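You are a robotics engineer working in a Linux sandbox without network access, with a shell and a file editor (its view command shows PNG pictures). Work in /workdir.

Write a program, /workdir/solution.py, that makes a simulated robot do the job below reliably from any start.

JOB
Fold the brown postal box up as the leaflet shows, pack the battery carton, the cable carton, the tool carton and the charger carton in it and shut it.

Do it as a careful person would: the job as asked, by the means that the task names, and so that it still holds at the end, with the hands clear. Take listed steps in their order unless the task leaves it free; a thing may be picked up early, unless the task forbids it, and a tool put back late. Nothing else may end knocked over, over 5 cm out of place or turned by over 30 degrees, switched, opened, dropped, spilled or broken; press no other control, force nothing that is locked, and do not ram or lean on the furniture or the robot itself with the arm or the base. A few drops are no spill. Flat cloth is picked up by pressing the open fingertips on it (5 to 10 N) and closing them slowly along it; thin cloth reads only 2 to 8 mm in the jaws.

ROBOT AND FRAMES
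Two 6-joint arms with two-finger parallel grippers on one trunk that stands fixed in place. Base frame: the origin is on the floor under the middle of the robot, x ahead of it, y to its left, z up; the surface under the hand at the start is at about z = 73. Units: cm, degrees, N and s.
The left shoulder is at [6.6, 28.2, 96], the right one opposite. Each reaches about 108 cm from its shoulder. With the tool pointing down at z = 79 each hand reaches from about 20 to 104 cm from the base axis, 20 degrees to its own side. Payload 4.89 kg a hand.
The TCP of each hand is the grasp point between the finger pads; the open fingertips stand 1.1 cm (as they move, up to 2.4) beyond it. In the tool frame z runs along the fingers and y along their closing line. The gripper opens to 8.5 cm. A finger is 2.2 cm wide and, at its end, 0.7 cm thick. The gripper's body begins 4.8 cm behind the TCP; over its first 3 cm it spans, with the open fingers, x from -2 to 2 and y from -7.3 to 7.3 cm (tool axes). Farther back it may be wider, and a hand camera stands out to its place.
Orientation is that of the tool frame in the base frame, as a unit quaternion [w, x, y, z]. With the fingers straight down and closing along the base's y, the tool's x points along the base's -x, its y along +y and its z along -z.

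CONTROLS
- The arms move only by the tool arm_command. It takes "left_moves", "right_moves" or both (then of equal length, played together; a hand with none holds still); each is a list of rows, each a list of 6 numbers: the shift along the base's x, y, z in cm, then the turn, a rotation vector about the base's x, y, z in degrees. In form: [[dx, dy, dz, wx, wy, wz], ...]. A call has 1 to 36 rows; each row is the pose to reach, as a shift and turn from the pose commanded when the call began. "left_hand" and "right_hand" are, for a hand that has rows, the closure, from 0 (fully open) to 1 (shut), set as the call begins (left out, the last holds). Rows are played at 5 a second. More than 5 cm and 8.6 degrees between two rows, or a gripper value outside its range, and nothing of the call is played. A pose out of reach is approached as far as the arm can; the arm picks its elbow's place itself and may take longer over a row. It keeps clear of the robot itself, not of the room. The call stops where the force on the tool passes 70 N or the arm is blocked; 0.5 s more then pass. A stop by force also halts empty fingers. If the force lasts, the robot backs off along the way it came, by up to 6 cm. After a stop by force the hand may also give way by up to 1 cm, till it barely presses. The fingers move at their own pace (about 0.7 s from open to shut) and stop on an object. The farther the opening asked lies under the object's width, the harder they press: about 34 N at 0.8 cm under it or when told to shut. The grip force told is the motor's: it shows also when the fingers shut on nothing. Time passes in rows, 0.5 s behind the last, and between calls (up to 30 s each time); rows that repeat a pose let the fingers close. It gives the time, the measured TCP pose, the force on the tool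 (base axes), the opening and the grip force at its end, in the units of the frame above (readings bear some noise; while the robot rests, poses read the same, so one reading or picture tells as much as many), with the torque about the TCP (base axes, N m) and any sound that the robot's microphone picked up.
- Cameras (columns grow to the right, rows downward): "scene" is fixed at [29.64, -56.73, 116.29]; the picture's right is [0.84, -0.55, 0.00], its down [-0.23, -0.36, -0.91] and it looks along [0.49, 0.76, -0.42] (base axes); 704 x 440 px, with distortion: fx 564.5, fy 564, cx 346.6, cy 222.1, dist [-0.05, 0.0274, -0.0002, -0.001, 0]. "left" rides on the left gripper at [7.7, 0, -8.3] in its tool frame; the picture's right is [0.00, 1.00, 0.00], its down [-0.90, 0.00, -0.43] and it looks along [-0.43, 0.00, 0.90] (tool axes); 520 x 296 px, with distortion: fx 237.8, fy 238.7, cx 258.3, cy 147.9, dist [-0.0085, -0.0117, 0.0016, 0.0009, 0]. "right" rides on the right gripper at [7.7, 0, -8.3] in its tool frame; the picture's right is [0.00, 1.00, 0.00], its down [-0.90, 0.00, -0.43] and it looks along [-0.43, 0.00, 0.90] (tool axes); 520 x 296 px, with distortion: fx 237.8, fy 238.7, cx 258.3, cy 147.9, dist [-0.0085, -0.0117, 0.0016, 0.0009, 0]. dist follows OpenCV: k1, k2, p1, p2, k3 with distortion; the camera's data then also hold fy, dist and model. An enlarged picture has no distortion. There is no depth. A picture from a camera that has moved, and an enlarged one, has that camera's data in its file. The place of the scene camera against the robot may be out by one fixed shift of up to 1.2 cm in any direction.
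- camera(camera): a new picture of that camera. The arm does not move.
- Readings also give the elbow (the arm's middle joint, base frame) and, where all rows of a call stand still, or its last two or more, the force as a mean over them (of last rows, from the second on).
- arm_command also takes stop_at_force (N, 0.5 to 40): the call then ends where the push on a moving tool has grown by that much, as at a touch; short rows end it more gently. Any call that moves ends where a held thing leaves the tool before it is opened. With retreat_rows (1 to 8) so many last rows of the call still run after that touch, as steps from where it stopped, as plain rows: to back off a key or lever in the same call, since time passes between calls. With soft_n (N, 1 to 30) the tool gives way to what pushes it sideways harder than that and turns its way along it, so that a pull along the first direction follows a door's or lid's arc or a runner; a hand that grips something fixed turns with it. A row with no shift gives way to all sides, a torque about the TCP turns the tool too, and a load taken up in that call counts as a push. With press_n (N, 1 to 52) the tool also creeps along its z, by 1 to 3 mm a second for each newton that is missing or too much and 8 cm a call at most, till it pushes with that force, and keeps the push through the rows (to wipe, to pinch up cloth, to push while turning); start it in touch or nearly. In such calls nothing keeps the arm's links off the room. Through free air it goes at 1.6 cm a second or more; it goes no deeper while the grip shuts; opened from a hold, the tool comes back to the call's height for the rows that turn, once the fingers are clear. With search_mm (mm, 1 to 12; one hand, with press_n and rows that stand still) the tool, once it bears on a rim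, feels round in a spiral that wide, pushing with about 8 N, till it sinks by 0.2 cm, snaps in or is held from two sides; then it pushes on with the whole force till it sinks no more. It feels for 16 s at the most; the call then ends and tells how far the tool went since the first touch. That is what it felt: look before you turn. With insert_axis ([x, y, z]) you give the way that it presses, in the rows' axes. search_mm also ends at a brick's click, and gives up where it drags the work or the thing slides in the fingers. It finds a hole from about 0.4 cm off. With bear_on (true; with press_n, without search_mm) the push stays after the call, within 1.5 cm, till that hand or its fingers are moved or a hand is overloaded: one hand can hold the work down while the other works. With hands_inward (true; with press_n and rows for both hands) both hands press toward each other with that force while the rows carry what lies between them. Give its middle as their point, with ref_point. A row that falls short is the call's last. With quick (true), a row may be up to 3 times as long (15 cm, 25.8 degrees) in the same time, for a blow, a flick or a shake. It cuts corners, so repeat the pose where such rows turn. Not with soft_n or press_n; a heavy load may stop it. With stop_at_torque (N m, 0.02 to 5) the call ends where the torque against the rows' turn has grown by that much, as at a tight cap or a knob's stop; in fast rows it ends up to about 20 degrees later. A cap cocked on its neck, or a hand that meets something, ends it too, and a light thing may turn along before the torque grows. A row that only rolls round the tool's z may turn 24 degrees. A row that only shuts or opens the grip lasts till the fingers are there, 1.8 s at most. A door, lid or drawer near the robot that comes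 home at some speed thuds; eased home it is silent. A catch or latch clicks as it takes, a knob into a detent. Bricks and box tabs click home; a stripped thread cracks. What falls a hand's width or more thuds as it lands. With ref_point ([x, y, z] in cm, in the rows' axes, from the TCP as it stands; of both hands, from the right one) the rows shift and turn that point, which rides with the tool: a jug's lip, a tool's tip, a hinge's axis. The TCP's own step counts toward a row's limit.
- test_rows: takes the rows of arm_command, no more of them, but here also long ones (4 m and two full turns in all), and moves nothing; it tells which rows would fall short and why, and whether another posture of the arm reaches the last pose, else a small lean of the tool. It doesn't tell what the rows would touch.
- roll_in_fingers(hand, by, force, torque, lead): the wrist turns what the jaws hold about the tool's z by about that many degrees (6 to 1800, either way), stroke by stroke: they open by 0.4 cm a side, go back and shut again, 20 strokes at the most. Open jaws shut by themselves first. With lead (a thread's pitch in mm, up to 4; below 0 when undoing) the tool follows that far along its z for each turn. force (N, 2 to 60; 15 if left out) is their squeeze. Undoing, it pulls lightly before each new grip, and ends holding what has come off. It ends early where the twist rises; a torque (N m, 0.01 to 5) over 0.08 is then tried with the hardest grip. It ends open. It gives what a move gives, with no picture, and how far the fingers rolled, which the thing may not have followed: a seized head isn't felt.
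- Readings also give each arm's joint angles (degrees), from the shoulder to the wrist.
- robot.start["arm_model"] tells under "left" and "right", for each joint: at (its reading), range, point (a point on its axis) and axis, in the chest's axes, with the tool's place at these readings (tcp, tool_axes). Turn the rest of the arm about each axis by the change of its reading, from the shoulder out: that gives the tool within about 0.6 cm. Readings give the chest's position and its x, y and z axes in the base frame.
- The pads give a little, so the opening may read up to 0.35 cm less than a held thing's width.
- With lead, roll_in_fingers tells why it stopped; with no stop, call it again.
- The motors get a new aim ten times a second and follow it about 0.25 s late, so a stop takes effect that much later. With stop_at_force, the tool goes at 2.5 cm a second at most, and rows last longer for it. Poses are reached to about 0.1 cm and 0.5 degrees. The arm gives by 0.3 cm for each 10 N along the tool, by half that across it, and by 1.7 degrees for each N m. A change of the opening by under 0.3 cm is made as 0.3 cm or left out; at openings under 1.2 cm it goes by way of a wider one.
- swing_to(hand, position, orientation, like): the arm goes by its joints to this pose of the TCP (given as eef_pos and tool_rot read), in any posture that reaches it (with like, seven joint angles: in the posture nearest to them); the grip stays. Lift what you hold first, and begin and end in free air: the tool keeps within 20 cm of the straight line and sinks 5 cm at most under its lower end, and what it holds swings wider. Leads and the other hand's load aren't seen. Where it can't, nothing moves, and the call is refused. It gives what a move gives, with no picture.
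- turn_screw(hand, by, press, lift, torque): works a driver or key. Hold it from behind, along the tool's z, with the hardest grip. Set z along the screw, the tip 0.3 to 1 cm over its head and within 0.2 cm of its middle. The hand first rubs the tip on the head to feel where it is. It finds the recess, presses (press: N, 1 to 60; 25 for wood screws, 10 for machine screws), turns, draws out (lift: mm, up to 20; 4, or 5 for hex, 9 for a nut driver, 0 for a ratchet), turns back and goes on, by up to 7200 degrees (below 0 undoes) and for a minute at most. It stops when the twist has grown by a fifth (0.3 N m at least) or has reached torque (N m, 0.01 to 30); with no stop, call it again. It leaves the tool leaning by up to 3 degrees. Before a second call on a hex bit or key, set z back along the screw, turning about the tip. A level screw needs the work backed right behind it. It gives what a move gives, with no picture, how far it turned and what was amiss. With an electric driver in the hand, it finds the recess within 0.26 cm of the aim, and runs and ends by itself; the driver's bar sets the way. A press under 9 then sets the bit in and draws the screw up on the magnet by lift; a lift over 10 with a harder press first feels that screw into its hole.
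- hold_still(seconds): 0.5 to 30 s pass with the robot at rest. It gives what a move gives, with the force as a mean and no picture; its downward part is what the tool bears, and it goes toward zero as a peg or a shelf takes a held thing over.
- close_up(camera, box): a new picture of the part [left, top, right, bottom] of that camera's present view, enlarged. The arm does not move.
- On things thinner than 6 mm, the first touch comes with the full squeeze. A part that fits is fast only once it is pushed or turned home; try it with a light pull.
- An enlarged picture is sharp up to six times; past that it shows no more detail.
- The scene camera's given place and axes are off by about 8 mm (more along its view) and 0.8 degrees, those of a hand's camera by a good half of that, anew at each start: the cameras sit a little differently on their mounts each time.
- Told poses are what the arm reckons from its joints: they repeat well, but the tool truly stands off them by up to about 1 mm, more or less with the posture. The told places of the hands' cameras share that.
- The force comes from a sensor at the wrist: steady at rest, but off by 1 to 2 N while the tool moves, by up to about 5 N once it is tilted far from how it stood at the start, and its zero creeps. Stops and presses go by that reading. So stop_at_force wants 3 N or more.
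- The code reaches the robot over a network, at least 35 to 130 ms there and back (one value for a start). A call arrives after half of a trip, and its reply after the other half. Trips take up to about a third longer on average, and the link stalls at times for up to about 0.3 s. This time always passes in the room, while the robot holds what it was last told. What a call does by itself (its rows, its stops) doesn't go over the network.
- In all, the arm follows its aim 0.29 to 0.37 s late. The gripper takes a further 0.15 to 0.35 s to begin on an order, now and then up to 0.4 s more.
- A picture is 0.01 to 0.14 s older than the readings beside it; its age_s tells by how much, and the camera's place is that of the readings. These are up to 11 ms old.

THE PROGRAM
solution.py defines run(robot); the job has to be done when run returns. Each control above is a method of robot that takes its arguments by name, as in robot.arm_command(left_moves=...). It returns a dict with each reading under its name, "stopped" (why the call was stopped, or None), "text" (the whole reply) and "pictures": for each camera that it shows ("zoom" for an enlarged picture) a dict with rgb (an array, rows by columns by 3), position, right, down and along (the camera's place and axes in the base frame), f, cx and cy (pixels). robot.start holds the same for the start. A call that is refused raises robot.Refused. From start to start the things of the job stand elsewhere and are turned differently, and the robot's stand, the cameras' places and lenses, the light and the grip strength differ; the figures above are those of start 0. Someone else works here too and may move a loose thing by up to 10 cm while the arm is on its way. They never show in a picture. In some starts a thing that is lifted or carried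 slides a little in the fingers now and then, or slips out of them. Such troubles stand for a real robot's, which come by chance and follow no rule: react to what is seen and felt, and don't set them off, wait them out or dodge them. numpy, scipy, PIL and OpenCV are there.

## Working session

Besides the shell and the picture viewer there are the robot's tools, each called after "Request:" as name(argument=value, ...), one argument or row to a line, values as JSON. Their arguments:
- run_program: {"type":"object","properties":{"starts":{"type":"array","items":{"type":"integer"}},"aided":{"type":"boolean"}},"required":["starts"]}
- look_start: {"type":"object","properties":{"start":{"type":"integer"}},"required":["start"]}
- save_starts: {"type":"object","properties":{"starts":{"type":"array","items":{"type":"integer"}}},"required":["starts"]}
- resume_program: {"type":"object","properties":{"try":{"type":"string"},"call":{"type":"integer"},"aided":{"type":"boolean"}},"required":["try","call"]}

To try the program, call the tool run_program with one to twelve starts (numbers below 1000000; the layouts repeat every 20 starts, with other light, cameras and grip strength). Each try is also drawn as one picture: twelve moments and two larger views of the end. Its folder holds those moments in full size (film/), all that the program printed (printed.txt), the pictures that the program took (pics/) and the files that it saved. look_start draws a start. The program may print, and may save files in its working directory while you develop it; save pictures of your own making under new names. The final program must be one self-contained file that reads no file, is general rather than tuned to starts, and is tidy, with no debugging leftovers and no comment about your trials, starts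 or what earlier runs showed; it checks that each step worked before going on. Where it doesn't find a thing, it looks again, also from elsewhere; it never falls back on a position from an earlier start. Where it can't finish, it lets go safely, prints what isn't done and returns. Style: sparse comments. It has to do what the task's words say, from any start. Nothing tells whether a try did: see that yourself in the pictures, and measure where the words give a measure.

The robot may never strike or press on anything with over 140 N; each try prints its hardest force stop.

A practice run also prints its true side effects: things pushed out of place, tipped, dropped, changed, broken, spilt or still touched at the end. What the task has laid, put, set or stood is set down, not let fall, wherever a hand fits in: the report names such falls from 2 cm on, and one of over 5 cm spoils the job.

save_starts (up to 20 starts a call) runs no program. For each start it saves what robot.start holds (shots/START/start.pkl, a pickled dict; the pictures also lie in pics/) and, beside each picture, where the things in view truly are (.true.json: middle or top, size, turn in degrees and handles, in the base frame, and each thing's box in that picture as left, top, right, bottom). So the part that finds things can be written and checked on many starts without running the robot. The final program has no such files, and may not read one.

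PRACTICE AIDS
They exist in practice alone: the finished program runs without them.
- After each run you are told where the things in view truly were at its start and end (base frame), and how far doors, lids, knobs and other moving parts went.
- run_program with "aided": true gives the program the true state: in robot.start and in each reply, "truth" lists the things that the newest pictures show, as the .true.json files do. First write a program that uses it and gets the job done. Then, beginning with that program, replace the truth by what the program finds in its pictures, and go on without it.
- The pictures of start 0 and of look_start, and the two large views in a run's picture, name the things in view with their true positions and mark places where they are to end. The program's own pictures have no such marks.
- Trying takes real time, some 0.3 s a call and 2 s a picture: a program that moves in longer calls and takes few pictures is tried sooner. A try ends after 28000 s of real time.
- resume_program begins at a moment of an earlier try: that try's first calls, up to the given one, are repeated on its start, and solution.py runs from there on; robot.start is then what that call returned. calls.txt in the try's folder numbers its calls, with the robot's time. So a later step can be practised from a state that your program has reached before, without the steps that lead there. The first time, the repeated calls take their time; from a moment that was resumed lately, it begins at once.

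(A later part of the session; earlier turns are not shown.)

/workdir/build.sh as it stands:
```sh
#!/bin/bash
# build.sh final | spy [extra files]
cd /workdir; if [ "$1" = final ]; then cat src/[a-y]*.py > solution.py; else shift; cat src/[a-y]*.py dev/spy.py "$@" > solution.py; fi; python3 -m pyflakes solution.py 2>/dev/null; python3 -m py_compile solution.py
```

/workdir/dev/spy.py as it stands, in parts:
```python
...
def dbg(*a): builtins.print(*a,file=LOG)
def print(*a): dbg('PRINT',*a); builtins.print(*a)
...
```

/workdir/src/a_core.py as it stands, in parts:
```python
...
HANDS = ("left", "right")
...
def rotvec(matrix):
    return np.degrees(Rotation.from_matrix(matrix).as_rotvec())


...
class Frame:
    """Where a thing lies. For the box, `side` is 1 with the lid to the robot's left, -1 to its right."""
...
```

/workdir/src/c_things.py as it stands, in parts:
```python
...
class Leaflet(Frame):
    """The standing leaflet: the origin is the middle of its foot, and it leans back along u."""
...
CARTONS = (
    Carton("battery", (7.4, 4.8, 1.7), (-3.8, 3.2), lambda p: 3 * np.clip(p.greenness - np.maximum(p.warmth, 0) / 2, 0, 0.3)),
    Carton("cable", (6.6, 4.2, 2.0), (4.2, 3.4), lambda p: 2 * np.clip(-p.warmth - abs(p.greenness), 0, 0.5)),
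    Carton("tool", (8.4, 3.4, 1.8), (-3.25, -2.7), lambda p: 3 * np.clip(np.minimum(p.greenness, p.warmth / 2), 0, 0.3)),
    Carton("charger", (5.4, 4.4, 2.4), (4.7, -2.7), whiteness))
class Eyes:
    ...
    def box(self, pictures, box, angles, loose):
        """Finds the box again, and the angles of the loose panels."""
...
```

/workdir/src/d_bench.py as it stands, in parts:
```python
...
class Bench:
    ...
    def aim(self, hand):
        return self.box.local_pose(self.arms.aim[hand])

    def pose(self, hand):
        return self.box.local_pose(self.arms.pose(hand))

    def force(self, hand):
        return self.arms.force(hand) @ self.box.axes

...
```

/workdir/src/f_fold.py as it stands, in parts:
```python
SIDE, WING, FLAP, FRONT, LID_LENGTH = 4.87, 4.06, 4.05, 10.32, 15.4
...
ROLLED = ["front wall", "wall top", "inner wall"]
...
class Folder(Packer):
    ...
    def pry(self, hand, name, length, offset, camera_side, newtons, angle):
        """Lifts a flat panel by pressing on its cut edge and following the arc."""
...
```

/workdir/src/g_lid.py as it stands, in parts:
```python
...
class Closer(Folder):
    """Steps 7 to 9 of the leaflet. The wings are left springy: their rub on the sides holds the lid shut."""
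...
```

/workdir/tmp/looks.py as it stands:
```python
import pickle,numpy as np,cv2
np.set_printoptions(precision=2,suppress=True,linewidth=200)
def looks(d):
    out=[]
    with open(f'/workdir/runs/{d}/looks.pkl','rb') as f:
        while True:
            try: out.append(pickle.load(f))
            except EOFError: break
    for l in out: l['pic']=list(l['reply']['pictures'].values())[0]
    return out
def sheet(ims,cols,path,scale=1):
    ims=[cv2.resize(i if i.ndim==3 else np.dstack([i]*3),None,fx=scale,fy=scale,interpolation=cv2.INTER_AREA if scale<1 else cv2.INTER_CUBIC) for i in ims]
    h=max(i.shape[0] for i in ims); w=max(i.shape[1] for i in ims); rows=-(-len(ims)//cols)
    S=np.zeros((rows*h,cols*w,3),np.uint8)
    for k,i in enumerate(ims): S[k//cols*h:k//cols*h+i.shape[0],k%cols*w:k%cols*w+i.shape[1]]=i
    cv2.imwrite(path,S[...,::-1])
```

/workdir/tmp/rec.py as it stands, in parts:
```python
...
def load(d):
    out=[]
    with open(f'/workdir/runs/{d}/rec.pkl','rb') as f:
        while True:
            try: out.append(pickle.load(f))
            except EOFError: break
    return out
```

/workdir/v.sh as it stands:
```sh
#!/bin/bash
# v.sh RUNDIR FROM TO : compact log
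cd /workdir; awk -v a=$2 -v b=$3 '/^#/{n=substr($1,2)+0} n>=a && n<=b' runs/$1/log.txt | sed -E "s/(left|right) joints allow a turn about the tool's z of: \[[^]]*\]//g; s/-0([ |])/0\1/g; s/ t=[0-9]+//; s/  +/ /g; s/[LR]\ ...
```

Request:
run_program(
  starts=[12,14,15,16,17,18,19,22],
  aided=true,
)

```text
start 12: the program ran to its end; ended at 759 s after 320 calls; force stops 0; side effects: none; picture: runs/037_start12/film.png
truly, at the start (base frame, cm): brown postal box middle [66.4, -2.9, 73.1], turned 7.0 degrees; battery carton middle [64.5, 37.0, 73.8], turned -137.0 degrees; brown postal box inside top [66.4, -2.8, 73.3], turned 7.0 degrees; cable carton middle [77.3, 39.4, 74.0], turned 129.0 degrees; tool carton middle [56.1, -28.4, 73.9], turned 48.0 degrees; charger carton middle [74.8, -27.0, 74.2], turned -73.0 degrees; red pressure pad middle [76.5, -49.5, 74.3], turned -90.0 degrees; new screen middle [67.5, -49.5, 74.0], turned -90.0 degrees; brown postal box inner wall middle [68.4, -19.0, 73.1], turned to 0.0 degrees (shut 90.0, open 0.0); wooden parts rest middle [67.5, -49.5, 73.4], turned -90.0 degrees; brown postal box lid flap middle [62.7, 27.2, 73.1], turned to 0.0 degrees (shut 90.0, open 0.0); brown postal box wall top middle [68.0, -16.3, 73.1], turned to -0.0 degrees (shut 90.0, open 0.0); open yellow phone middle [58.5, -49.5, 74.3], turned -90.0 degrees; brown postal box front wall middle [67.7, -13.5, 73.1], turned to -0.0 degrees (shut 90.0, open 0.0); brown postal box right front ear middle [78.7, -12.2, 73.1], turned to -0.0 degrees (shut 90.0, open 0.0); brown postal box lid middle [63.8, 17.6, 73.1], turned to 0.0 degrees (shut 90.0, open 0.0)
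truly, at the end (base frame, cm): brown postal box inside top [63.8, -11.6, 73.3], turned 0.0 degrees; brown postal box wall top middle [63.8, -19.7, 78.1], turned to 90.4 degrees (shut 90.0, open 0.0); brown postal box back wall middle [63.7, -3.7, 75.6], turned to 90.4 degrees (shut 90.0, open 0.0); brown postal box lid flap middle [63.8, -18.9, 76.2], turned to 93.5 degrees (shut 90.0, open 0.0); brown postal box front wall middle [63.8, -20.0, 75.6], turned to 89.4 degrees (shut 90.0, open 0.0); brown postal box lid middle [63.8, -11.4, 78.1], turned to 88.9 degrees (shut 90.0, open 0.0); brown postal box right lid wing middle [72.1, -11.6, 76.2], turned to 87.7 degrees (shut 90.0, open 0.0); brown postal box right side middle [72.5, -11.8, 75.6], turned to 89.2 degrees (shut 90.0, open 0.0); brown postal box left lid wing middle [55.5, -11.7, 76.2], turned to 87.8 degrees (shut 90.0, open 0.0); brown postal box left side middle [55.1, -11.9, 75.6], turned to 89.7 degrees (shut 90.0, open 0.0); postal box leaflet middle [93.6, 8.9, 86.3], turned -92.0 degrees; new screen middle [67.5, -49.5, 74.0], turned -90.0 degrees; wooden parts rest middle [67.5, -49.5, 73.4], turned -90.0 degrees; open yellow phone middle [58.5, -49.5, 74.3], turned -90.0 degrees; red pressure pad middle [76.5, -49.5, 74.3], turned -90.0 degrees
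truly, parts that move: brown postal box inner wall turns from 90 (shut) to 0 (open) degrees: 0 at the start, 0 to 106.6 on the way, 88.7 at the end; brown postal box lid flap turns from 90 (shut) to 0 (open) degrees: 0 at the start, 0 to 159.3 on the way, 93.5 at the end; brown postal box wall top turns from 90 (shut) to 0 (open) degrees: -0 at the start, -0 to 98.3 on the way, 90.4 at the end; brown postal box front wall turns from 90 (shut) to 0 (open) degrees: -0 at the start, -0.1 to 92.2 on the way, 89.4 at the end; brown postal box right front ear turns from 90 (shut) to 0 (open) degrees: -0 at the start, -23 to 155.4 on the way, 89.6 at the end; brown postal box lid turns from 90 (shut) to 0 (open) degrees: 0 at the start, -0.8 to 89 on the way, 88.9 at the end; brown postal box right lid wing turns from 90 (shut) to 0 (open) degrees: 0 at the start, 0 to 100 on the way, 87.7 at the end; brown postal box left front ear turns from 90 (shut) to 0 (open) degrees: -0 at the start, -26 to 156.4 on the way, 89.6 at the end
The box is folded, packed and shut.

start 14: the program ran to its end; ended at 766 s after 320 calls; force stops 0; side effects: none; picture: runs/037_start14/film.png
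truly, at the start (base frame, cm): brown postal box middle [61.3, -14.8, 73.1], turned 16.0 degrees; battery carton middle [69.2, 19.6, 73.8], turned -94.0 degrees; brown postal box inside top [61.3, -14.6, 73.3], turned 16.0 degrees; cable carton middle [72.8, 27.6, 74.0], turned -27.0 degrees; tool carton middle [60.5, -45.1, 73.9], turned 163.0 degrees; charger carton middle [77.0, -35.2, 74.2], turned 59.0 degrees; brown postal box inner wall middle [65.7, -30.4, 73.1], turned to 0.0 degrees (shut 90.0, open 0.0); brown postal box wall top middle [64.9, -27.7, 73.1], turned to -0.0 degrees (shut 90.0, open 0.0); brown postal box lid middle [55.8, 5.2, 73.1], turned to 0.0 degrees (shut 90.0, open 0.0); brown postal box lid flap middle [53.2, 14.5, 73.1], turned to 0.0 degrees (shut 90.0, open 0.0); brown postal box front wall middle [64.2, -25.0, 73.1], turned to -0.0 degrees (shut 90.0, open 0.0); brown postal box right lid wing middle [65.4, 8.2, 73.1], turned to 0.0 degrees (shut 90.0, open 0.0); brown postal box left lid wing middle [46.0, 2.8, 73.1], turned to 0.0 degrees (shut 90.0, open 0.0); brown postal box left front ear middle [53.5, -28.1, 73.1], turned to -0.0 degrees (shut 90.0, open 0.0); brown postal box right front ear middle [74.9, -22.2, 73.1], turned to -0.0 degrees (shut 90.0, open 0.0); brown postal box back wall middle [58.5, -4.6, 73.1], turned to -0.0 degrees (shut 90.0, open 0.0)
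truly, at the end (base frame, cm): brown postal box middle [60.0, -12.4, 73.1], turned -3.0 degrees; brown postal box inside top [60.0, -12.2, 73.3], turned -3.0 degrees; brown postal box wall top middle [59.6, -20.2, 78.0], turned to 90.6 degrees (shut 90.0, open 0.0); brown postal box back wall middle [60.4, -4.2, 75.6], turned to 90.5 degrees (shut 90.0, open 0.0); brown postal box lid flap middle [59.7, -19.4, 76.1], turned to 93.4 degrees (shut 90.0, open 0.0); brown postal box front wall middle [59.6, -20.6, 75.6], turned to 89.4 degrees (shut 90.0, open 0.0); brown postal box lid middle [60.1, -11.9, 78.1], turned to 89.1 degrees (shut 90.0, open 0.0); brown postal box right lid wing middle [68.3, -12.7, 76.2], turned to 87.7 degrees (shut 90.0, open 0.0); brown postal box right side middle [68.7, -12.8, 75.6], turned to 89.2 degrees (shut 90.0, open 0.0); brown postal box left lid wing middle [51.8, -11.8, 76.2], turned to 87.8 degrees (shut 90.0, open 0.0); brown postal box left side middle [51.4, -11.9, 75.6], turned to 89.6 degrees (shut 90.0, open 0.0); postal box leaflet middle [88.4, -5.3, 86.3], turned -92.0 degrees; new screen middle [62.5, -64.5, 74.0], turned -90.0 degrees; wooden parts rest middle [62.5, -64.5, 73.4], turned -90.0 degrees; red pressure pad middle [71.5, -64.5, 74.3], turned -90.0 degrees; open yellow phone middle [53.5, -64.5, 74.3], turned -90.0 degrees
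truly, parts that move: brown postal box inner wall turns from 90 (shut) to 0 (open) degrees: 0 at the start, 0 to 110.1 on the way, 88.6 at the end; brown postal box wall top turns from 90 (shut) to 0 (open) degrees: -0 at the start, -0 to 97.3 on the way, 90.6 at the end; brown postal box lid turns from 90 (shut) to 0 (open) degrees: 0 at the start, -0.8 to 89.1 on the way, 89.1 at the end; brown postal box lid flap turns from 90 (shut) to 0 (open) degrees: 0 at the start, 0 to 159.3 on the way, 93.4 at the end; brown postal box front wall turns from 90 (shut) to 0 (open) degrees: -0 at the start, -0.1 to 92.2 on the way, 89.4 at the end; brown postal box right lid wing turns from 90 (shut) to 0 (open) degrees: 0 at the start, 0 to 96.6 on the way, 87.7 at the end; brown postal box left lid wing turns from 90 (shut) to 0 (open) degrees: 0 at the start, 0 to 103.6 on the way, 87.8 at the end; brown postal box left front ear turns from 90 (shut) to 0 (open) degrees: -0 at the start, -27.9 to 154.8 on the way, 89.6 at the end
The box is folded, packed and shut.

start 15: the program ran to its end; ended at 747 s after 318 calls; force stops 0; side effects: none; picture: runs/037_start15/film.png
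truly, at the start (base frame, cm): brown postal box middle [51.2, -10.6, 73.1], turned -8.0 degrees; battery carton middle [42.1, 25.5, 73.8], turned 67.0 degrees; brown postal box inside top [51.3, -10.5, 73.3], turned -8.0 degrees; cable carton middle [65.9, 29.1, 74.0], turned 102.0 degrees; tool carton middle [51.0, -40.5, 73.9], turned -172.0 degrees; charger carton middle [65.8, -32.1, 74.2], turned -13.0 degrees; brown postal box lid middle [54.3, 9.9, 73.1], turned to 0.0 degrees (shut 90.0, open 0.0); brown postal box lid flap middle [55.7, 19.4, 73.1], turned to 0.0 degrees (shut 90.0, open 0.0); brown postal box left lid wing middle [44.3, 11.7, 73.1], turned to 0.0 degrees (shut 90.0, open 0.0); brown postal box right lid wing middle [64.3, 8.7, 73.1], turned to 0.0 degrees (shut 90.0, open 0.0); brown postal box back wall middle [52.8, -0.1, 73.1], turned to -0.0 degrees (shut 90.0, open 0.0); red pressure pad middle [61.5, -59.5, 74.3], turned -90.0 degrees; brown postal box right front ear middle [60.7, -22.9, 73.1], turned to -0.0 degrees (shut 90.0, open 0.0); brown postal box inner wall middle [48.9, -26.6, 73.1], turned to 0.0 degrees (shut 90.0, open 0.0); new screen middle [52.5, -59.5, 74.0], turned -90.0 degrees; brown postal box left back ear middle [41.8, 1.4, 73.1], turned to 0.0 degrees (shut 90.0, open 0.0)
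truly, at the end (base frame, cm): brown postal box middle [50.0, -12.1, 73.1], turned 5.0 degrees; brown postal box inside top [50.0, -12.0, 73.3], turned 5.0 degrees; brown postal box wall top middle [50.7, -20.0, 78.0], turned to 92.9 degrees (shut 90.0, open 0.0); brown postal box back wall middle [49.3, -4.0, 75.6], turned to 90.5 degrees (shut 90.0, open 0.0); brown postal box lid flap middle [50.6, -19.2, 76.1], turned to 92.6 degrees (shut 90.0, open 0.0); brown postal box front wall middle [50.7, -20.3, 75.6], turned to 89.4 degrees (shut 90.0, open 0.0); brown postal box inner wall middle [50.7, -19.6, 75.6], turned to 86.3 degrees (shut 90.0, open 0.0); brown postal box lid middle [50.0, -11.7, 78.1], turned to 89.3 degrees (shut 90.0, open 0.0); brown postal box right lid wing middle [58.3, -11.3, 76.2], turned to 87.8 degrees (shut 90.0, open 0.0); brown postal box right side middle [58.7, -11.4, 75.6], turned to 89.5 degrees (shut 90.0, open 0.0); brown postal box left lid wing middle [41.8, -12.7, 76.2], turned to 87.8 degrees (shut 90.0, open 0.0); brown postal box left side middle [41.4, -12.9, 75.6], turned to 89.5 degrees (shut 90.0, open 0.0); postal box leaflet middle [78.3, -1.9, 86.3], turned -87.0 degrees; new screen middle [52.5, -59.5, 74.0], turned -90.0 degrees; wooden parts rest middle [52.5, -59.5, 73.4], turned -90.0 degrees; red pressure pad middle [61.5, -59.5, 74.3], turned -90.0 degrees
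truly, parts that move: brown postal box lid turns from 90 (shut) to 0 (open) degrees: 0 at the start, -0.8 to 89.3 on the way, 89.3 at the end; brown postal box lid flap turns from 90 (shut) to 0 (open) degrees: 0 at the start, 0 to 158.1 on the way, 92.6 at the end; brown postal box left lid wing turns from 90 (shut) to 0 (open) degrees: 0 at the start, 0 to 99.8 on the way, 87.8 at the end; brown postal box right lid wing turns from 90 (shut) to 0 (open) degrees: 0 at the start, 0 to 97 on the way, 87.8 at the end; brown postal box back wall turns from 90 (shut) to 0 (open) degrees: -0 at the start, -0.3 to 90.5 on the way, 90.5 at the end; brown postal box right front ear turns from 90 (shut) to 0 (open) degrees: -0 at the start, -22.2 to 157.2 on the way, 89.6 at the end; brown postal box inner wall turns from 90 (shut) to 0 (open) degrees: 0 at the start, 0 to 110 on the way, 86.3 at the end; brown postal box left back ear turns from 90 (shut) to 0 (open) degrees: 0 at the start, -27.8 to 154 on the way, 90 at the end
The box is folded, packed and shut.

start 16: the program ran to its end; ended at 743 s after 316 calls; force stops 0; side effects: none; picture: runs/037_start16/film.png
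truly, at the start (base frame, cm): brown postal box middle [57.8, -17.8, 73.1], turned 1.0 degrees; battery carton middle [53.4, 23.8, 73.8], turned -136.0 degrees; brown postal box inside top [57.8, -17.6, 73.3], turned 1.0 degrees; cable carton middle [66.4, 21.8, 74.0], turned -133.0 degrees; tool carton middle [65.5, -43.0, 73.9], turned -139.0 degrees; charger carton middle [50.4, -46.8, 74.2], turned 150.0 degrees; brown postal box right lid wing middle [67.7, 3.4, 73.1], turned to 0.0 degrees (shut 90.0, open 0.0); brown postal box lid middle [57.7, 3.0, 73.1], turned to 0.0 degrees (shut 90.0, open 0.0); brown postal box lid flap middle [57.6, 12.6, 73.1], turned to 0.0 degrees (shut 90.0, open 0.0); brown postal box right back ear middle [68.8, -7.1, 73.1], turned to 0.0 degrees (shut 90.0, open 0.0); brown postal box back wall middle [57.7, -7.1, 73.1], turned to -0.0 degrees (shut 90.0, open 0.0); postal box leaflet middle [83.5, -12.0, 86.3], turned -92.0 degrees; brown postal box left lid wing middle [47.6, 3.2, 73.1], turned to 0.0 degrees (shut 90.0, open 0.0); brown postal box left back ear middle [46.6, -7.3, 73.1], turned to 0.0 degrees (shut 90.0, open 0.0); brown postal box right side middle [69.0, -17.7, 73.1], turned to 0.0 degrees (shut 90.0, open 0.0); brown postal box inner wall middle [58.0, -33.9, 73.1], turned to 0.0 degrees (shut 90.0, open 0.0)
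truly, at the end (base frame, cm): brown postal box middle [55.0, -12.1, 73.1], turned -1.0 degrees; brown postal box inside top [55.0, -12.0, 73.3], turned -1.0 degrees; brown postal box wall top middle [54.8, -20.0, 78.1], turned to 90.4 degrees (shut 90.0, open 0.0); brown postal box back wall middle [55.2, -4.0, 75.6], turned to 90.5 degrees (shut 90.0, open 0.0); brown postal box front wall middle [54.8, -20.3, 75.6], turned to 89.4 degrees (shut 90.0, open 0.0); brown postal box lid flap middle [54.8, -19.2, 76.0], turned to 93.6 degrees (shut 90.0, open 0.0); brown postal box inner wall middle [54.8, -19.6, 75.6], turned to 88.8 degrees (shut 90.0, open 0.0); brown postal box lid middle [55.0, -11.7, 78.0], turned to 89.5 degrees (shut 90.0, open 0.0); brown postal box right lid wing middle [63.3, -12.2, 76.2], turned to 87.7 degrees (shut 90.0, open 0.0); brown postal box right side middle [63.7, -12.4, 75.6], turned to 89.2 degrees (shut 90.0, open 0.0); brown postal box left lid wing middle [46.7, -11.8, 76.2], turned to 87.8 degrees (shut 90.0, open 0.0); brown postal box left side middle [46.3, -11.9, 75.6], turned to 89.8 degrees (shut 90.0, open 0.0); postal box leaflet middle [83.5, -12.0, 86.3], turned -92.0 degrees; new screen middle [57.5, -64.5, 74.0], turned -90.0 degrees; wooden parts rest middle [57.5, -64.5, 73.4], turned -90.0 degrees; red pressure pad middle [66.5, -64.5, 74.3], turned -90.0 degrees
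truly, parts that move: brown postal box right lid wing turns from 90 (shut) to 0 (open) degrees: 0 at the start, 0 to 97.5 on the way, 87.7 at the end; brown postal box lid turns from 90 (shut) to 0 (open) degrees: 0 at the start, -0.8 to 89.5 on the way, 89.5 at the end; brown postal box lid flap turns from 90 (shut) to 0 (open) degrees: 0 at the start, 0 to 159.6 on the way, 93.6 at the end; brown postal box right back ear turns from 90 (shut) to 0 (open) degrees: 0 at the start, -23.5 to 154.4 on the way, 90 at the end; brown postal box back wall turns from 90 (shut) to 0 (open) degrees: -0 at the start, -0.2 to 90.5 on the way, 90.5 at the end; brown postal box left lid wing turns from 90 (shut) to 0 (open) degrees: 0 at the start, 0 to 100.3 on the way, 87.8 at the end; brown postal box left back ear turns from 90 (shut) to 0 (open) degrees: 0 at the start, -26.9 to 155.6 on the way, 90 at the end; brown postal box right side turns from 90 (shut) to 0 (open) degrees: 0 at the start, 0 to 144.6 on the way, 89.2 at the end
The box is folded, packed and shut.

start 17: the program ran to its end; ended at 844 s after 363 calls; force stops 0; side effects: none; picture: runs/037_start17/film.png
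truly, at the start (base frame, cm): brown postal box middle [63.1, -13.4, 73.1], turned -4.0 degrees; battery carton middle [51.3, 31.3, 73.8], turned 71.0 degrees; brown postal box inside top [63.1, -13.2, 73.3], turned -4.0 degrees; cable carton middle [65.5, 30.4, 74.0], turned 18.0 degrees; tool carton middle [65.3, -46.3, 73.9], turned -164.0 degrees; charger carton middle [81.2, -35.0, 74.2], turned 138.0 degrees; brown postal box inner wall middle [61.9, -29.5, 73.1], turned to 0.0 degrees (shut 90.0, open 0.0); brown postal box wall top middle [62.1, -26.7, 73.1], turned to -0.0 degrees (shut 90.0, open 0.0); brown postal box front wall middle [62.3, -24.0, 73.1], turned to -0.0 degrees (shut 90.0, open 0.0); brown postal box right front ear middle [73.4, -24.9, 73.1], turned to -0.0 degrees (shut 90.0, open 0.0); brown postal box left lid wing middle [54.5, 8.4, 73.1], turned to 0.0 degrees (shut 90.0, open 0.0); brown postal box lid flap middle [65.2, 16.9, 73.1], turned to 0.0 degrees (shut 90.0, open 0.0); brown postal box lid middle [64.5, 7.3, 73.1], turned to 0.0 degrees (shut 90.0, open 0.0); brown postal box left front ear middle [51.2, -23.3, 73.1], turned to -0.0 degrees (shut 90.0, open 0.0); new screen middle [62.5, -59.5, 74.0], turned -90.0 degrees; red pressure pad middle [71.5, -59.5, 74.3], turned -90.0 degrees
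truly, at the end (base frame, cm): brown postal box inside top [59.9, -12.3, 73.3], turned 4.0 degrees; brown postal box wall top middle [60.5, -20.3, 78.0], turned to 90.7 degrees (shut 90.0, open 0.0); brown postal box back wall middle [59.3, -4.3, 75.6], turned to 90.4 degrees (shut 90.0, open 0.0); brown postal box lid flap middle [60.5, -19.5, 76.2], turned to 92.5 degrees (shut 90.0, open 0.0); brown postal box front wall middle [60.6, -20.6, 75.6], turned to 89.4 degrees (shut 90.0, open 0.0); brown postal box lid middle [59.9, -12.0, 78.1], turned to 89.0 degrees (shut 90.0, open 0.0); brown postal box right lid wing middle [68.2, -11.7, 76.2], turned to 87.7 degrees (shut 90.0, open 0.0); brown postal box right side middle [68.6, -11.8, 75.6], turned to 89.2 degrees (shut 90.0, open 0.0); brown postal box left lid wing middle [51.7, -12.9, 76.2], turned to 87.8 degrees (shut 90.0, open 0.0); brown postal box left side middle [51.3, -13.1, 75.6], turned to 89.6 degrees (shut 90.0, open 0.0); postal box leaflet middle [88.1, -2.5, 86.3], turned -86.0 degrees; new screen middle [62.5, -59.5, 74.0], turned -90.0 degrees; wooden parts rest middle [62.5, -59.5, 73.4], turned -90.0 degrees; red pressure pad middle [71.5, -59.5, 74.3], turned -90.0 degrees; open yellow phone middle [53.5, -59.5, 74.3], turned -90.0 degrees
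truly, parts that move: brown postal box inner wall turns from 90 (shut) to 0 (open) degrees: 0 at the start, -1.2 to 109.5 on the way, 88.5 at the end; brown postal box wall top turns from 90 (shut) to 0 (open) degrees: -0 at the start, -0.9 to 97.2 on the way, 90.7 at the end; brown postal box front wall turns from 90 (shut) to 0 (open) degrees: -0 at the start, -0.1 to 92.6 on the way, 89.4 at the end; brown postal box right front ear turns from 90 (shut) to 0 (open) degrees: -0 at the start, -20.2 to 156.8 on the way, 89.6 at the end; brown postal box left lid wing turns from 90 (shut) to 0 (open) degrees: 0 at the start, 0 to 97.4 on the way, 87.8 at the end; brown postal box lid flap turns from 90 (shut) to 0 (open) degrees: 0 at the start, 0 to 158.1 on the way, 92.5 at the end; brown postal box lid turns from 90 (shut) to 0 (open) degrees: 0 at the start, -0.9 to 89 on the way, 89 at the end; brown postal box left front ear turns from 90 (shut) to 0 (open) degrees: -0 at the start, -27.9 to 156.1 on the way, 89.6 at the end
Could not roll the front wall over: the front wall does not lift
The box is folded, packed and shut.

start 18: the program ran to its end; ended at 775 s after 328 calls; force stops 0; side effects: none; picture: runs/037_start18/film.png
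truly, at the start (base frame, cm): brown postal box middle [59.0, -12.4, 73.1], turned 13.0 degrees; battery carton middle [67.9, 21.3, 73.8], turned -116.0 degrees; brown postal box inside top [59.0, -12.2, 73.3], turned 13.0 degrees; cable carton middle [78.5, 23.3, 74.0], turned 151.0 degrees; tool carton middle [61.7, -39.0, 73.9], turned 99.0 degrees; charger carton middle [76.9, -40.0, 74.2], turned 34.0 degrees; brown postal box inner wall middle [62.7, -28.1, 73.1], turned to -0.0 degrees (shut 90.0, open 0.0); brown postal box wall top middle [62.1, -25.4, 73.1], turned to -0.0 degrees (shut 90.0, open 0.0); brown postal box right lid wing middle [64.0, 10.4, 73.1], turned to 0.0 degrees (shut 90.0, open 0.0); brown postal box front wall middle [61.4, -22.7, 73.1], turned to -0.0 degrees (shut 90.0, open 0.0); brown postal box left front ear middle [50.7, -25.4, 73.1], turned to -0.0 degrees (shut 90.0, open 0.0); brown postal box lid flap middle [52.1, 17.2, 73.1], turned to 0.0 degrees (shut 90.0, open 0.0); brown postal box lid middle [54.3, 7.8, 73.1], turned to -0.0 degrees (shut 90.0, open 0.0); brown postal box right front ear middle [72.3, -20.3, 73.1], turned to -0.0 degrees (shut 90.0, open 0.0); brown postal box right back ear middle [67.4, 0.4, 73.1], turned to 0.0 degrees (shut 90.0, open 0.0); brown postal box left side middle [48.2, -14.9, 73.1], turned to 0.0 degrees (shut 90.0, open 0.0)
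truly, at the end (base frame, cm): brown postal box middle [59.9, -12.2, 73.1], turned 2.0 degrees; brown postal box inside top [59.9, -12.0, 73.3], turned 2.0 degrees; brown postal box wall top middle [60.1, -20.1, 78.1], turned to 89.8 degrees (shut 90.0, open 0.0); brown postal box back wall middle [59.7, -4.1, 75.6], turned to 90.5 degrees (shut 90.0, open 0.0); brown postal box lid flap middle [60.1, -19.3, 76.1], turned to 93.2 degrees (shut 90.0, open 0.0); brown postal box front wall middle [60.1, -20.4, 75.6], turned to 89.4 degrees (shut 90.0, open 0.0); brown postal box lid middle [59.9, -11.8, 78.1], turned to 89.1 degrees (shut 90.0, open 0.0); brown postal box right lid wing middle [68.2, -11.9, 76.2], turned to 87.7 degrees (shut 90.0, open 0.0); brown postal box right side middle [68.6, -12.0, 75.6], turned to 89.2 degrees (shut 90.0, open 0.0); brown postal box left lid wing middle [51.6, -12.3, 76.2], turned to 87.8 degrees (shut 90.0, open 0.0); brown postal box left side middle [51.2, -12.5, 75.6], turned to 89.8 degrees (shut 90.0, open 0.0); postal box leaflet middle [88.4, -9.0, 86.3], turned -90.0 degrees; new screen middle [62.5, -64.5, 74.0], turned -90.0 degrees; wooden parts rest middle [62.5, -64.5, 73.4], turned -90.0 degrees; red pressure pad middle [71.5, -64.5, 74.3], turned -90.0 degrees; open yellow phone middle [53.5, -64.5, 74.3], turned -90.0 degrees
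truly, parts that move: brown postal box inner wall turns from 90 (shut) to 0 (open) degrees: -0 at the start, -0 to 106.3 on the way, 89.4 at the end; brown postal box wall top turns from 90 (shut) to 0 (open) degrees: -0 at the start, -0 to 97.8 on the way, 89.8 at the end; brown postal box right lid wing turns from 90 (shut) to 0 (open) degrees: 0 at the start, 0 to 97.2 on the way, 87.7 at the end; brown postal box front wall turns from 90 (shut) to 0 (open) degrees: -0 at the start, -0.1 to 92 on the way, 89.4 at the end; brown postal box left front ear turns from 90 (shut) to 0 (open) degrees: -0 at the start, -26.4 to 156.7 on the way, 89.6 at the end; brown postal box lid flap turns from 90 (shut) to 0 (open) degrees: 0 at the start, 0 to 158.9 on the way, 93.2 at the end; brown postal box lid turns from 90 (shut) to 0 (open) degrees: -0 at the start, -0.7 to 89.1 on the way, 89.1 at the end; brown postal box right front ear turns from 90 (shut) to 0 (open) degrees: -0 at the start, -21.5 to 153.3 on the way, 89.6 at the end
The box is folded, packed and shut.

start 19: the program ran to its end; ended at 915 s after 391 calls; force stops 0; side effects: none; picture: runs/037_start19/film.png
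truly, at the start (base frame, cm): brown postal box middle [61.8, -14.6, 73.1], turned 3.0 degrees; battery carton middle [52.2, 31.9, 73.8], turned 116.0 degrees; brown postal box inside top [61.8, -14.5, 73.3], turned 3.0 degrees; cable carton middle [65.5, 30.6, 74.0], turned -163.0 degrees; tool carton middle [64.3, -40.7, 73.9], turned 169.0 degrees; charger carton middle [81.6, -37.3, 74.2], turned 136.0 degrees; brown postal box left lid wing middle [50.6, 5.8, 73.1], turned to 0.0 degrees (shut 90.0, open 0.0); brown postal box lid flap middle [60.1, 15.7, 73.1], turned to 0.0 degrees (shut 90.0, open 0.0); brown postal box lid middle [60.6, 6.0, 73.1], turned to 0.0 degrees (shut 90.0, open 0.0); brown postal box left front ear middle [51.4, -26.0, 73.1], turned to -0.0 degrees (shut 90.0, open 0.0); brown postal box inner wall middle [62.8, -30.8, 73.1], turned to 0.0 degrees (shut 90.0, open 0.0); brown postal box wall top middle [62.6, -28.0, 73.1], turned to -0.0 degrees (shut 90.0, open 0.0); brown postal box front wall middle [62.5, -25.3, 73.1], turned to -0.0 degrees (shut 90.0, open 0.0); brown postal box back wall middle [61.2, -4.0, 73.1], turned to -0.0 degrees (shut 90.0, open 0.0); brown postal box right lid wing middle [70.7, 6.9, 73.1], turned to 0.0 degrees (shut 90.0, open 0.0); brown postal box left back ear middle [50.2, -4.7, 73.1], turned to 0.0 degrees (shut 90.0, open 0.0)
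truly, at the end (base frame, cm): brown postal box inside top [59.5, -12.0, 73.3], turned -2.0 degrees; brown postal box wall top middle [59.2, -20.1, 78.0], turned to 90.8 degrees (shut 90.0, open 0.0); brown postal box back wall middle [59.8, -4.1, 75.6], turned to 90.5 degrees (shut 90.0, open 0.0); brown postal box lid flap middle [59.3, -19.3, 76.2], turned to 93.2 degrees (shut 90.0, open 0.0); brown postal box front wall middle [59.2, -20.4, 75.6], turned to 89.4 degrees (shut 90.0, open 0.0); brown postal box inner wall middle [59.2, -19.7, 75.6], turned to 88.4 degrees (shut 90.0, open 0.0); brown postal box lid middle [59.5, -11.8, 78.1], turned to 89.0 degrees (shut 90.0, open 0.0); brown postal box right lid wing middle [67.8, -12.4, 76.2], turned to 87.7 degrees (shut 90.0, open 0.0); brown postal box right side middle [68.2, -12.5, 75.6], turned to 89.2 degrees (shut 90.0, open 0.0); brown postal box left lid wing middle [51.2, -11.8, 76.2], turned to 87.8 degrees (shut 90.0, open 0.0); brown postal box left side middle [50.8, -11.9, 75.6], turned to 89.7 degrees (shut 90.0, open 0.0); postal box leaflet middle [88.3, -5.2, 86.3], turned -93.0 degrees; new screen middle [62.5, -59.5, 74.0], turned -90.0 degrees; wooden parts rest middle [62.5, -59.5, 73.4], turned -90.0 degrees; open yellow phone middle [53.5, -59.5, 74.3], turned -90.0 degrees; red pressure pad middle [71.5, -59.5, 74.3], turned -90.0 degrees
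truly, parts that move: brown postal box left lid wing turns from 90 (shut) to 0 (open) degrees: 0 at the start, 0 to 102.3 on the way, 87.8 at the end; brown postal box lid flap turns from 90 (shut) to 0 (open) degrees: 0 at the start, 0 to 158.9 on the way, 93.2 at the end; brown postal box lid turns from 90 (shut) to 0 (open) degrees: 0 at the start, -0.8 to 89 on the way, 89 at the end; brown postal box left front ear turns from 90 (shut) to 0 (open) degrees: -0 at the start, -26.8 to 155.9 on the way, 89.6 at the end; brown postal box inner wall turns from 90 (shut) to 0 (open) degrees: 0 at the start, 0 to 110.6 on the way, 88.4 at the end; brown postal box wall top turns from 90 (shut) to 0 (open) degrees: -0 at the start, -0 to 97.6 on the way, 90.8 at the end; brown postal box front wall turns from 90 (shut) to 0 (open) degrees: -0 at the start, -0.1 to 91.9 on the way, 89.4 at the end; brown postal box back wall turns from 90 (shut) to 0 (open) degrees: -0 at the start, -0.2 to 90.5 on the way, 90.5 at the end
Could not roll the front wall over: the tabs did not click into their slots
The box is folded, packed and shut.

start 22: the program ran to its end; ended at 766 s after 322 calls; force stops 0; side effects: none; picture: runs/037_start22/film.png
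truly, at the start (base frame, cm): brown postal box middle [54.4, 18.0, 73.1], turned -174.0 degrees; battery carton middle [42.2, 43.3, 73.8], turned 58.0 degrees; brown postal box inside top [54.4, 17.8, 73.3], turned -174.0 degrees; cable carton middle [55.9, 42.4, 74.0], turned 48.0 degrees; tool carton middle [49.0, -22.8, 73.9], turned 36.0 degrees; charger carton middle [60.6, -32.5, 74.2], turned -164.0 degrees; brown postal box lid middle [56.4, -2.7, 73.1], turned to 0.0 degrees (shut 90.0, open 0.0); brown postal box lid flap middle [57.3, -12.3, 73.1], turned to 0.0 degrees (shut 90.0, open 0.0); brown postal box right lid wing middle [46.4, -3.9, 73.1], turned to 0.0 degrees (shut 90.0, open 0.0); brown postal box left lid wing middle [66.4, -2.0, 73.1], turned to 0.0 degrees (shut 90.0, open 0.0); brown postal box inner wall middle [52.8, 34.1, 73.1], turned to 0.0 degrees (shut 90.0, open 0.0); brown postal box wall top middle [53.1, 31.3, 73.1], turned to -0.0 degrees (shut 90.0, open 0.0); postal box leaflet middle [79.0, 1.5, 86.3], turned -89.0 degrees; brown postal box back wall middle [55.4, 7.4, 73.1], turned to -0.0 degrees (shut 90.0, open 0.0); brown postal box front wall middle [53.4, 28.6, 73.1], turned to -0.0 degrees (shut 90.0, open 0.0); brown postal box left front ear middle [64.4, 29.7, 73.1], turned to -0.0 degrees (shut 90.0, open 0.0)
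truly, at the end (base frame, cm): brown postal box inside top [49.3, 12.0, 73.3], turned -177.0 degrees; brown postal box wall top middle [48.8, 20.0, 78.0], turned to 91.8 degrees (shut 90.0, open 0.0); brown postal box back wall middle [49.8, 4.0, 75.6], turned to 90.5 degrees (shut 90.0, open 0.0); brown postal box lid flap middle [48.8, 19.2, 76.1], turned to 94.1 degrees (shut 90.0, open 0.0); brown postal box front wall middle [48.8, 20.3, 75.6], turned to 89.4 degrees (shut 90.0, open 0.0); brown postal box inner wall middle [48.8, 19.6, 75.6], turned to 87.4 degrees (shut 90.0, open 0.0); brown postal box lid middle [49.3, 11.7, 78.1], turned to 89.1 degrees (shut 90.0, open 0.0); brown postal box left lid wing middle [57.5, 12.5, 76.2], turned to 87.7 degrees (shut 90.0, open 0.0); brown postal box left side middle [57.9, 12.7, 75.6], turned to 89.4 degrees (shut 90.0, open 0.0); brown postal box right lid wing middle [41.0, 11.5, 76.2], turned to 87.8 degrees (shut 90.0, open 0.0); brown postal box right side middle [40.6, 11.6, 75.6], turned to 89.7 degrees (shut 90.0, open 0.0); postal box leaflet middle [79.0, 1.5, 86.3], turned -89.0 degrees
truly, parts that move: brown postal box lid turns from 90 (shut) to 0 (open) degrees: 0 at the start, -0.8 to 89.1 on the way, 89.1 at the end; brown postal box lid flap turns from 90 (shut) to 0 (open) degrees: 0 at the start, 0 to 160.4 on the way, 94.1 at the end; brown postal box right lid wing turns from 90 (shut) to 0 (open) degrees: 0 at the start, 0 to 97.6 on the way, 87.8 at the end; brown postal box left lid wing turns from 90 (shut) to 0 (open) degrees: 0 at the start, 0 to 99.6 on the way, 87.7 at the end; brown postal box inner wall turns from 90 (shut) to 0 (open) degrees: 0 at the start, 0 to 109.7 on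 the way, 87.4 at the end; brown postal box wall top turns from 90 (shut) to 0 (open) degrees: -0 at the start, -0 to 97.4 on the way, 91.8 at the end; brown postal box back wall turns from 90 (shut) to 0 (open) degrees: -0 at the start, -0.2 to 90.5 on the way, 90.5 at the end; brown postal box front wall turns from 90 (shut) to 0 (open) degrees: -0 at the start, -0.1 to 92.2 on the way, 89.4 at the end
The box is folded, packed and shut.
```

```bash
cd /workdir; python3 tmp/anom.py 037 | cut -c1-150; ./v.sh 037_start17 100 150 130 | grep -E "pry|FIT|PRINT" | grep -vE "travel|sink" | head -32
```

```text
== 037_start12 pry 6 bend 13 pick 4 seek 12 lower 4 ear 4 roll 18 tuck 8 minfit 0.8
== 037_start14 pry 6 bend 13 pick 4 seek 12 lower 4 ear 4 roll 19 tuck 8 minfit 0.75
    MOVED tool (60.5, -45.1) (69.5, -48.2) #107 t=289 roll_front.pry.travel:  tool[69.5 
== 037_start15 pry 7 bend 13 pick 4 seek 12 lower 4 ear 4 roll 19 tuck 8 minfit 0.84
== 037_start16 pry 6 bend 13 pick 4 seek 12 lower 4 ear 4 roll 18 tuck 8 minfit 0.66
== 037_start17 pry 9 bend 13 pick 4 seek 13 lower 4 ear 4 roll 23 tuck 8 minfit 0.72
    PRINT Could not roll the front wall over: the front wall does not lift
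    #127 t=330 withdraw:  L(1 0 -0|3.4) R(-0 0 0|0.0) stopped in row 1 (left hand): the held thing left the tool
    MOVED char (81.2, -35.0) (81.8, -28.8) #231 t=549 put.pick.travel:  char[81.8 -28.8 
== 037_start18 pry 6 bend 13 pick 5 seek 13 lower 4 ear 4 roll 18 tuck 8 minfit 0.62
    #148 t=378 deliver.carry.travel:  L(-0 1 -1|3.6) R(-1 -0 0|8.5) stopped in row 5 (left hand): the held thing left the tool
== 037_start19 pry 7 bend 13 pick 6 seek 14 lower 4 ear 4 roll 38 tuck 8 minfit 0.57
    PRINT Could not roll the front wall over: the tabs did not click into their slots
    #232 t=560 deliver.carry.travel:  tool[64.3 -39.4 73.9 175] L(-0 -1 1|8.5) R(0 -1 -1|2.2) stopped in row 7 (right hand): the held thing left the t
    #257 t=612 deliver.carry.travel:  char[71.3 -36.9 74.2 135] L(-0 -1 0|8.5) R(0 -0 -0|3.2) stopped in row 10 (right hand): the held thing left the 
== 037_start22 pry 6 bend 13 pick 4 seek 12 lower 4 ear 4 roll 19 tuck 8 minfit 0.82
 FIT look.box.fit 0.96 [59.9 -13.3 3.4] err [-0.06 0.14] 
 FIT look.box.fit 0.96 [60.0 -13.3 3.5] err [-0.05 0.11] 
#110 roll_front.pry: T=0 L(-1 7 34|3.7) R(0 -11 2|0.0)
#111 roll_front.pry: F=1 T=-1 I=-1 L(0 6 33|3.7) R(-1 0 0|0.0)
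#112 roll_front.pry: L(2 1 32|3.7) R(0 0 0|0.0)
#115 roll_front.pry: L(-1 7 33|3.7) R(0 -12 2|0.0)
#116 roll_front.pry: L(-1 7 33|3.7) R(0 -12 2|0.0)
#117 roll_front.pry: L(-1 7 33|3.7) R(0 -16 2|0.0)
#118 roll_front.pry: L(-1 7 34|3.7) R(0 -13 2|0.0)
#119 roll_front.pry: LFe=89 L(0 7 33|3.7) R(-1 0 0|0.0)
#120 roll_front.pry: L(2 1 32|3.7) R(-1 0 0|0.0)
#123 roll_front.pry: L(0 9 33|3.7) R(-3 -14 4|0.0)
#124 roll_front.pry: L(1 9 33|3.7) R(-2 -14 4|0.0)
#125 roll_front.pry: T=2 L(0 9 33|3.7) R(0 0 0|0.0)
#126 roll_front.pry: L(3 0 32|3.7) R(0 0 0|0.0)
PRINT Could not roll the front wall over: the front wall does not lift
 FIT take_stock.box.fit 0.98 [59.9 -13.3 3.4] err [-0.09 0.2 ] fw=2 wt=-1 iw=-2
 FIT look.box.fit 0.95 [59.9 -13.3 3.4] err [-0.08 0.2 ] 
 FIT look.box.fit 0.96 [59.9 -13.3 3.4] err [-0.09 0.19] 
#146 roll_front.pry: F=0 L(2 5 33|3.7) R(0 -12 1|0.0)
#147 roll_front.pry: F=27 T=15 I=11 L(1 5 32|3.7) R(0 -4 0|0.0)
#148 roll_front.pry: F=10 T=4 I=1 L(3 1 33|3.7) R(0 0 0|0.0)
```

```bash
cd /workdir && ./v.sh 037_start19 104 215 135 | grep -vE "FIND|travel|sink|withdraw|hold" | sed 's/roll_front/rf/' | head -75
```

```text
#104 fold_ears.fold_ear: L(-1 1 0|0.0) R(0 0 25|6.2)
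#105 fold_ears.fold_ear: RBe=89 L(0 0 1|0.0) R(0 0 25|6.2)
 FIT look.box.fit 0.96 [59.4 -14.6 -3.4] err [-0.01 0.06] ns=82 fs=81 nbe=90 fbe=89
#108 fold_ears.let_go:  R(0 0 0|7.0)
 FIT look.box.fit 0.89 [59.5 -14.7 -3.4] err [ 0.06 -0.01] 
 FIT look.box.fit 0.95 [59.5 -14.7 -3.4] err [0.06 0.1 ] 
#119 rf.pry: L(1 6 34|3.8) R(-1 -9 2|0.0)
#120 rf.pry: L(1 6 34|3.8) R(-2 -9 2|0.0)
#121 rf.pry: L(1 6 34|3.8) R(-1 -12 2|0.0)
#122 rf.pry: F=28 T=13 I=12 L(1 6 33|3.8) R(1 -3 0|0.0)
#123 rf.pry: F=9 T=0 I=1 L(0 1 34|3.7) R(0 0 0|0.0)
#124 rf: F=86 T=6 I=5 L(0 1 34|3.7) R(-1 -2 1|0.0)
#125 rf: F=46 T=1 I=1 L(0 0 34|3.7) R(0 0 0|0.0)
#126 rf: F=85 T=4 I=3 L(0 0 34|3.7) R(0 -1 1|0.0)
#127 rf: Ls=84 Rs=84 LFe=109 RFe=109 F=92 T=67 I=14 L(0 1 34|3.7) R(0 1 8|0.0)
#128 rf: T=68 L(0 1 34|3.7) R(-1 -1 6|1.5)
#129 rf: T=70 I=12 L(0 0 34|3.7) R(0 0 5|3.1)
#130 rf: Ls=85 Rs=85 LFe=107 RFe=108 F=91 T=71 L(0 1 33|3.7) R(1 2 5|4.6)
#131 rf: Ls=89 Rs=89 RFe=107 T=81 I=14 L(0 1 33|3.7) R(0 1 8|4.7)
#132 rf: Ls=92 Rs=92 LFe=102 RFe=102 I=33 L(0 1 33|3.7) R(0 2 11|4.1)
#133 rf: Ls=90 Rs=90 LFe=91 RFe=92 F=90 T=94 I=38 L(0 1 34|3.7) R(0 1 4|3.3)
#134 rf: LFe=90 RFe=91 T=98 I=50 L(0 1 34|3.7) R(1 0 6|2.5)
#135 rf: RFe=90 T=97 I=60 L(0 1 8|3.5) R(0 -1 -2|2.5) stopped in row 3 (right hand): the held thing left the tool; the commande
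#136 rf: L(-2 1 38|3.8) R(-2 -3 5|2.5)
#137 rf: Ls=89 Rs=89 F=89 T=89 I=74 L(-2 1 37|3.8) R(0 2 7|2.1)
#138 rf: Rs=88 T=70 I=104 L(-2 1 38|3.8) R(3 -2 -6|1.4)
#139 rf: Ls=88 F=90 I=110 L(-2 2 38|3.8) R(-3 -11 7|0.9)
#140 rf: I=109 L(-3 1 38|3.8) R(0 0 0|3.0)
#141 rf: L(-3 1 38|3.8) R(0 0 0|3.0)
#144 rf.press: I=108 L(-2 1 37|3.8) R(2 0 19|0.0)
#145 rf.press: L(-2 0 37|3.8) R(2 0 22|0.0)
#146 rf: L(-2 1 37|3.8) R(2 0 22|0.0)
#147 rf.let_go: L(-2 1 38|3.8) R(0 0 -1|0.8)
PRINT Could not roll the front wall over: the tabs did not click into their slots
#153 take_stock.pair:  R(0 -2 0|8.5)
 FIT take_stock.box.fit 0.78 [59.4 -14.7 -3.3] err [0.04 0.12] fw=93 wt=38 iw=3
 FIT take_stock.box.fit 0.83 [59.8 -14.7 -2.5] err [0.36 0.11] fw=98 wt=35 iw=-1
 FIT look.box.fit 0.57 [60.0 -14.7 -1.9] err [0.61 0.1 ] 
 FIT look.box.fit 0.61 [60.0 -14.7 -1.9] err [0.62 0.08] 
 FIT look.box.fit 0.66 [60.0 -14.7 -1.9] err [0.61 0.06] 
 FIT look.box.fit 0.66 [60.0 -14.7 -1.9] err [0.61 0.06] 
#164 rf: tool[64.4 -40.4 73.9 169] L(0 -1 34|3.7) 
#165 rf: L(0 -1 34|3.7) 
#166 rf: L(0 -1 34|3.8) 
#167 rf: L(0 -1 33|3.8) 
#168 rf: I=107 L(0 -1 34|3.8) 
#169 rf: L(0 -1 34|3.8) R(0 0 0|1.5)
#170 rf: L(0 -1 34|3.8) R(0 0 -1|3.0)
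#171 rf: L(0 -1 34|3.8) R(0 0 0|4.6)
#172 rf: L(0 -1 34|3.8) R(0 0 0|4.6)
#173 rf: L(0 -1 34|3.8) R(0 0 0|4.0)
#174 rf: L(0 -1 34|3.8) R(0 0 0|3.3)
#175 rf: L(0 -1 34|3.8) R(0 0 0|2.5)
#176 rf: L(0 -1 34|3.8) R(1 -3 2|2.6)
#177 rf: I=111 L(0 1 34|3.8) R(-1 -10 2|1.0)
#178 rf: T=66 I=108 brow[59.4 -14.9 73.1 -3] L(0 -4 34|3.7) R(3 12 -9|1.4)
#179 rf: T=74 I=107 L(0 -4 34|3.7) R(-1 3 1|1.0)
#180 rf: I=104 L(0 -4 34|3.7) R(0 0 0|3.0)
#181 rf: T=75 L(0 -4 34|3.7) R(0 0 0|3.0)
#183 rf.press: Ls=89 Rs=89 T=81 I=98 L(0 -4 34|3.7) R(4 2 16|0.0) heard: click, click
#184 rf.press: T=84 I=95 L(0 -4 34|3.7) R(2 3 18|0.0)
#185 rf.press: F=89 T=89 I=90 L(0 -4 34|3.7) R(2 6 14|0.0)
#186 rf.press: T=90 I=89 L(0 -4 34|3.7) R(3 0 21|0.0)
#187 rf: F=90 T=91 I=88 L(0 -4 34|3.7) R(3 1 21|0.0)
#188 rf.let_go: F=89 L(0 -3 34|3.7) R(1 0 0|0.8)
#189 rf.let_go: L(-1 -1 0|4.5) R(0 0 0|0.8)
 FIT look.box.fit 0.94 [59.4 -14.8 -3.4] err [-0.01 0.1 ] 
#197 pack.put.pick: L(0 0 1|6.4) 
#198 put.pick.grip: L(-1 0 2|4.8) 
 FIT deliver.box.fit 0.91 [59.5 -14.8 -3.3] err [0.06 0.11] 
#205 put.deliver.lower: batt[55.9 -11.4 74.3 86] L(0 -1 1|4.8) 
#206 put.release.grip: batt[55.9 -11.4 74.1 87] L(0 -1 2|5.3) 
#207 pack.put.release: L(-1 0 0|5.3) 
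#214 pack.put.pick: L(-1 0 1|5.8) 
#215 put.pick.grip: L(0 0 1|4.1) 
```

```bash
cd /workdir && cat > dev/mkres.py <<'E'
"""mkres.py RUNDIR N : writes dev/res.py with restore(robot) for the last camera call <= N"""
import sys,pickle,base64,zlib; sys.path.insert(0,'/workdir/tmp')
from looks import looks; from rec import load
d,N=sys.argv[1],int(sys.argv[2]); l=[l for l in looks(d) if l['n']<=N][-1]
r=[r for n,_,_,r in load(d) if n<l['n'] and 'left_eef_pos' in r][-1]
S={k:l[k] for k in 'box angles mounts greys leaflet places aim zero clicks n'.split()}; S['reading']={k:v for k,v in r.items() if k not in('truth','text')}
open('/workdir/dev/res.py','w').write('''
def restore(robot):
    import base64,zlib
    S=pickle.loads(zlib.decompress(base64.b64decode(%r)))
    robot.start=robot.last=S['reading']; robot.n=S['n']; J=Closer(robot)
    J.box=Frame(*S['box']); J.angles=S['angles']; J.eyes.mounts=S['mounts']; J.eyes.greys=S['greys']; J.leaflet=Leaflet(*S['leaflet'])
    J.places={c:Frame(*S['places'][c.name]) for c in CARTONS if c.name in S['places']}; J.arms.aim=S['aim']; J.arms.zero=S['zero']; J.arms.clicks=S['clicks']
    J.rear,J.front=HANDS[::J.box.side]
    return J
'''%base64.b64encode(zlib.compress(pickle.dumps(S))))
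print('resume at call',l['n'],l['kind'])
E
python3 dev/mkres.py 037_start17 109; sed -n 105,109p runs/037_start17/calls.txt | cut -c1-80; ./v.sh 037_start15 0 330 120 | grep -E "pry:" | grep -B4 -A1 -E "pry: *[A-Za-z=0-9 -]*L\([-0-9 |.]*\) R" | grep -c . ; ./v.sh 037_start15 0 330 120 | grep -E "roll_front.pry:"
cat > dev/t20.py <<'E'
def main(robot):
    J=restore(robot); M=J.move
    def move(paths,*a,**k):
        if len(paths)==1 and len(paths.get(J.front,()))>12:
            p=paths[J.front]
            for i,j in ((0,2),(2,3),(3,4),(4,5),(5,7),(7,10),(10,30)):
                M({J.front:p[i:j]}); T=SPY.T
                dbg('   aim',J.aim(J.front)[0],'pose',J.pose(J.front)[0],rotvec(J.pose(J.front)[1]@J.aim(J.front)[1].T),J.force(J.front),[T['brown postal box '+n]['now'] for n in ROLLED])
        else: return M(paths,*a,**k)
    J.move=move
    for n in (11,15): dbg(J.pry(J.front,"front wall",FRONT,0*U,-V,n,40))
E
./build.sh spy dev/res.py dev/t20.py
```

```text
resume at call 107 look.view.picture
105 278.7 s arm_command
106 280.7 s arm_command
107 280.8 s camera
108 285.9 s arm_command
109 288.2 s arm_command
28
#119 roll_front.pry: L(-2 6 37|3.9) R(0 -11 3|0.0)
#120 roll_front.pry: F=29 T=12 I=11 L(-2 6 37|3.9) R(0 -2 0|0.0)
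#121 roll_front.pry: F=10 T=1 I=1 L(-1 0 37|3.9) R(0 1 0|0.0)
```

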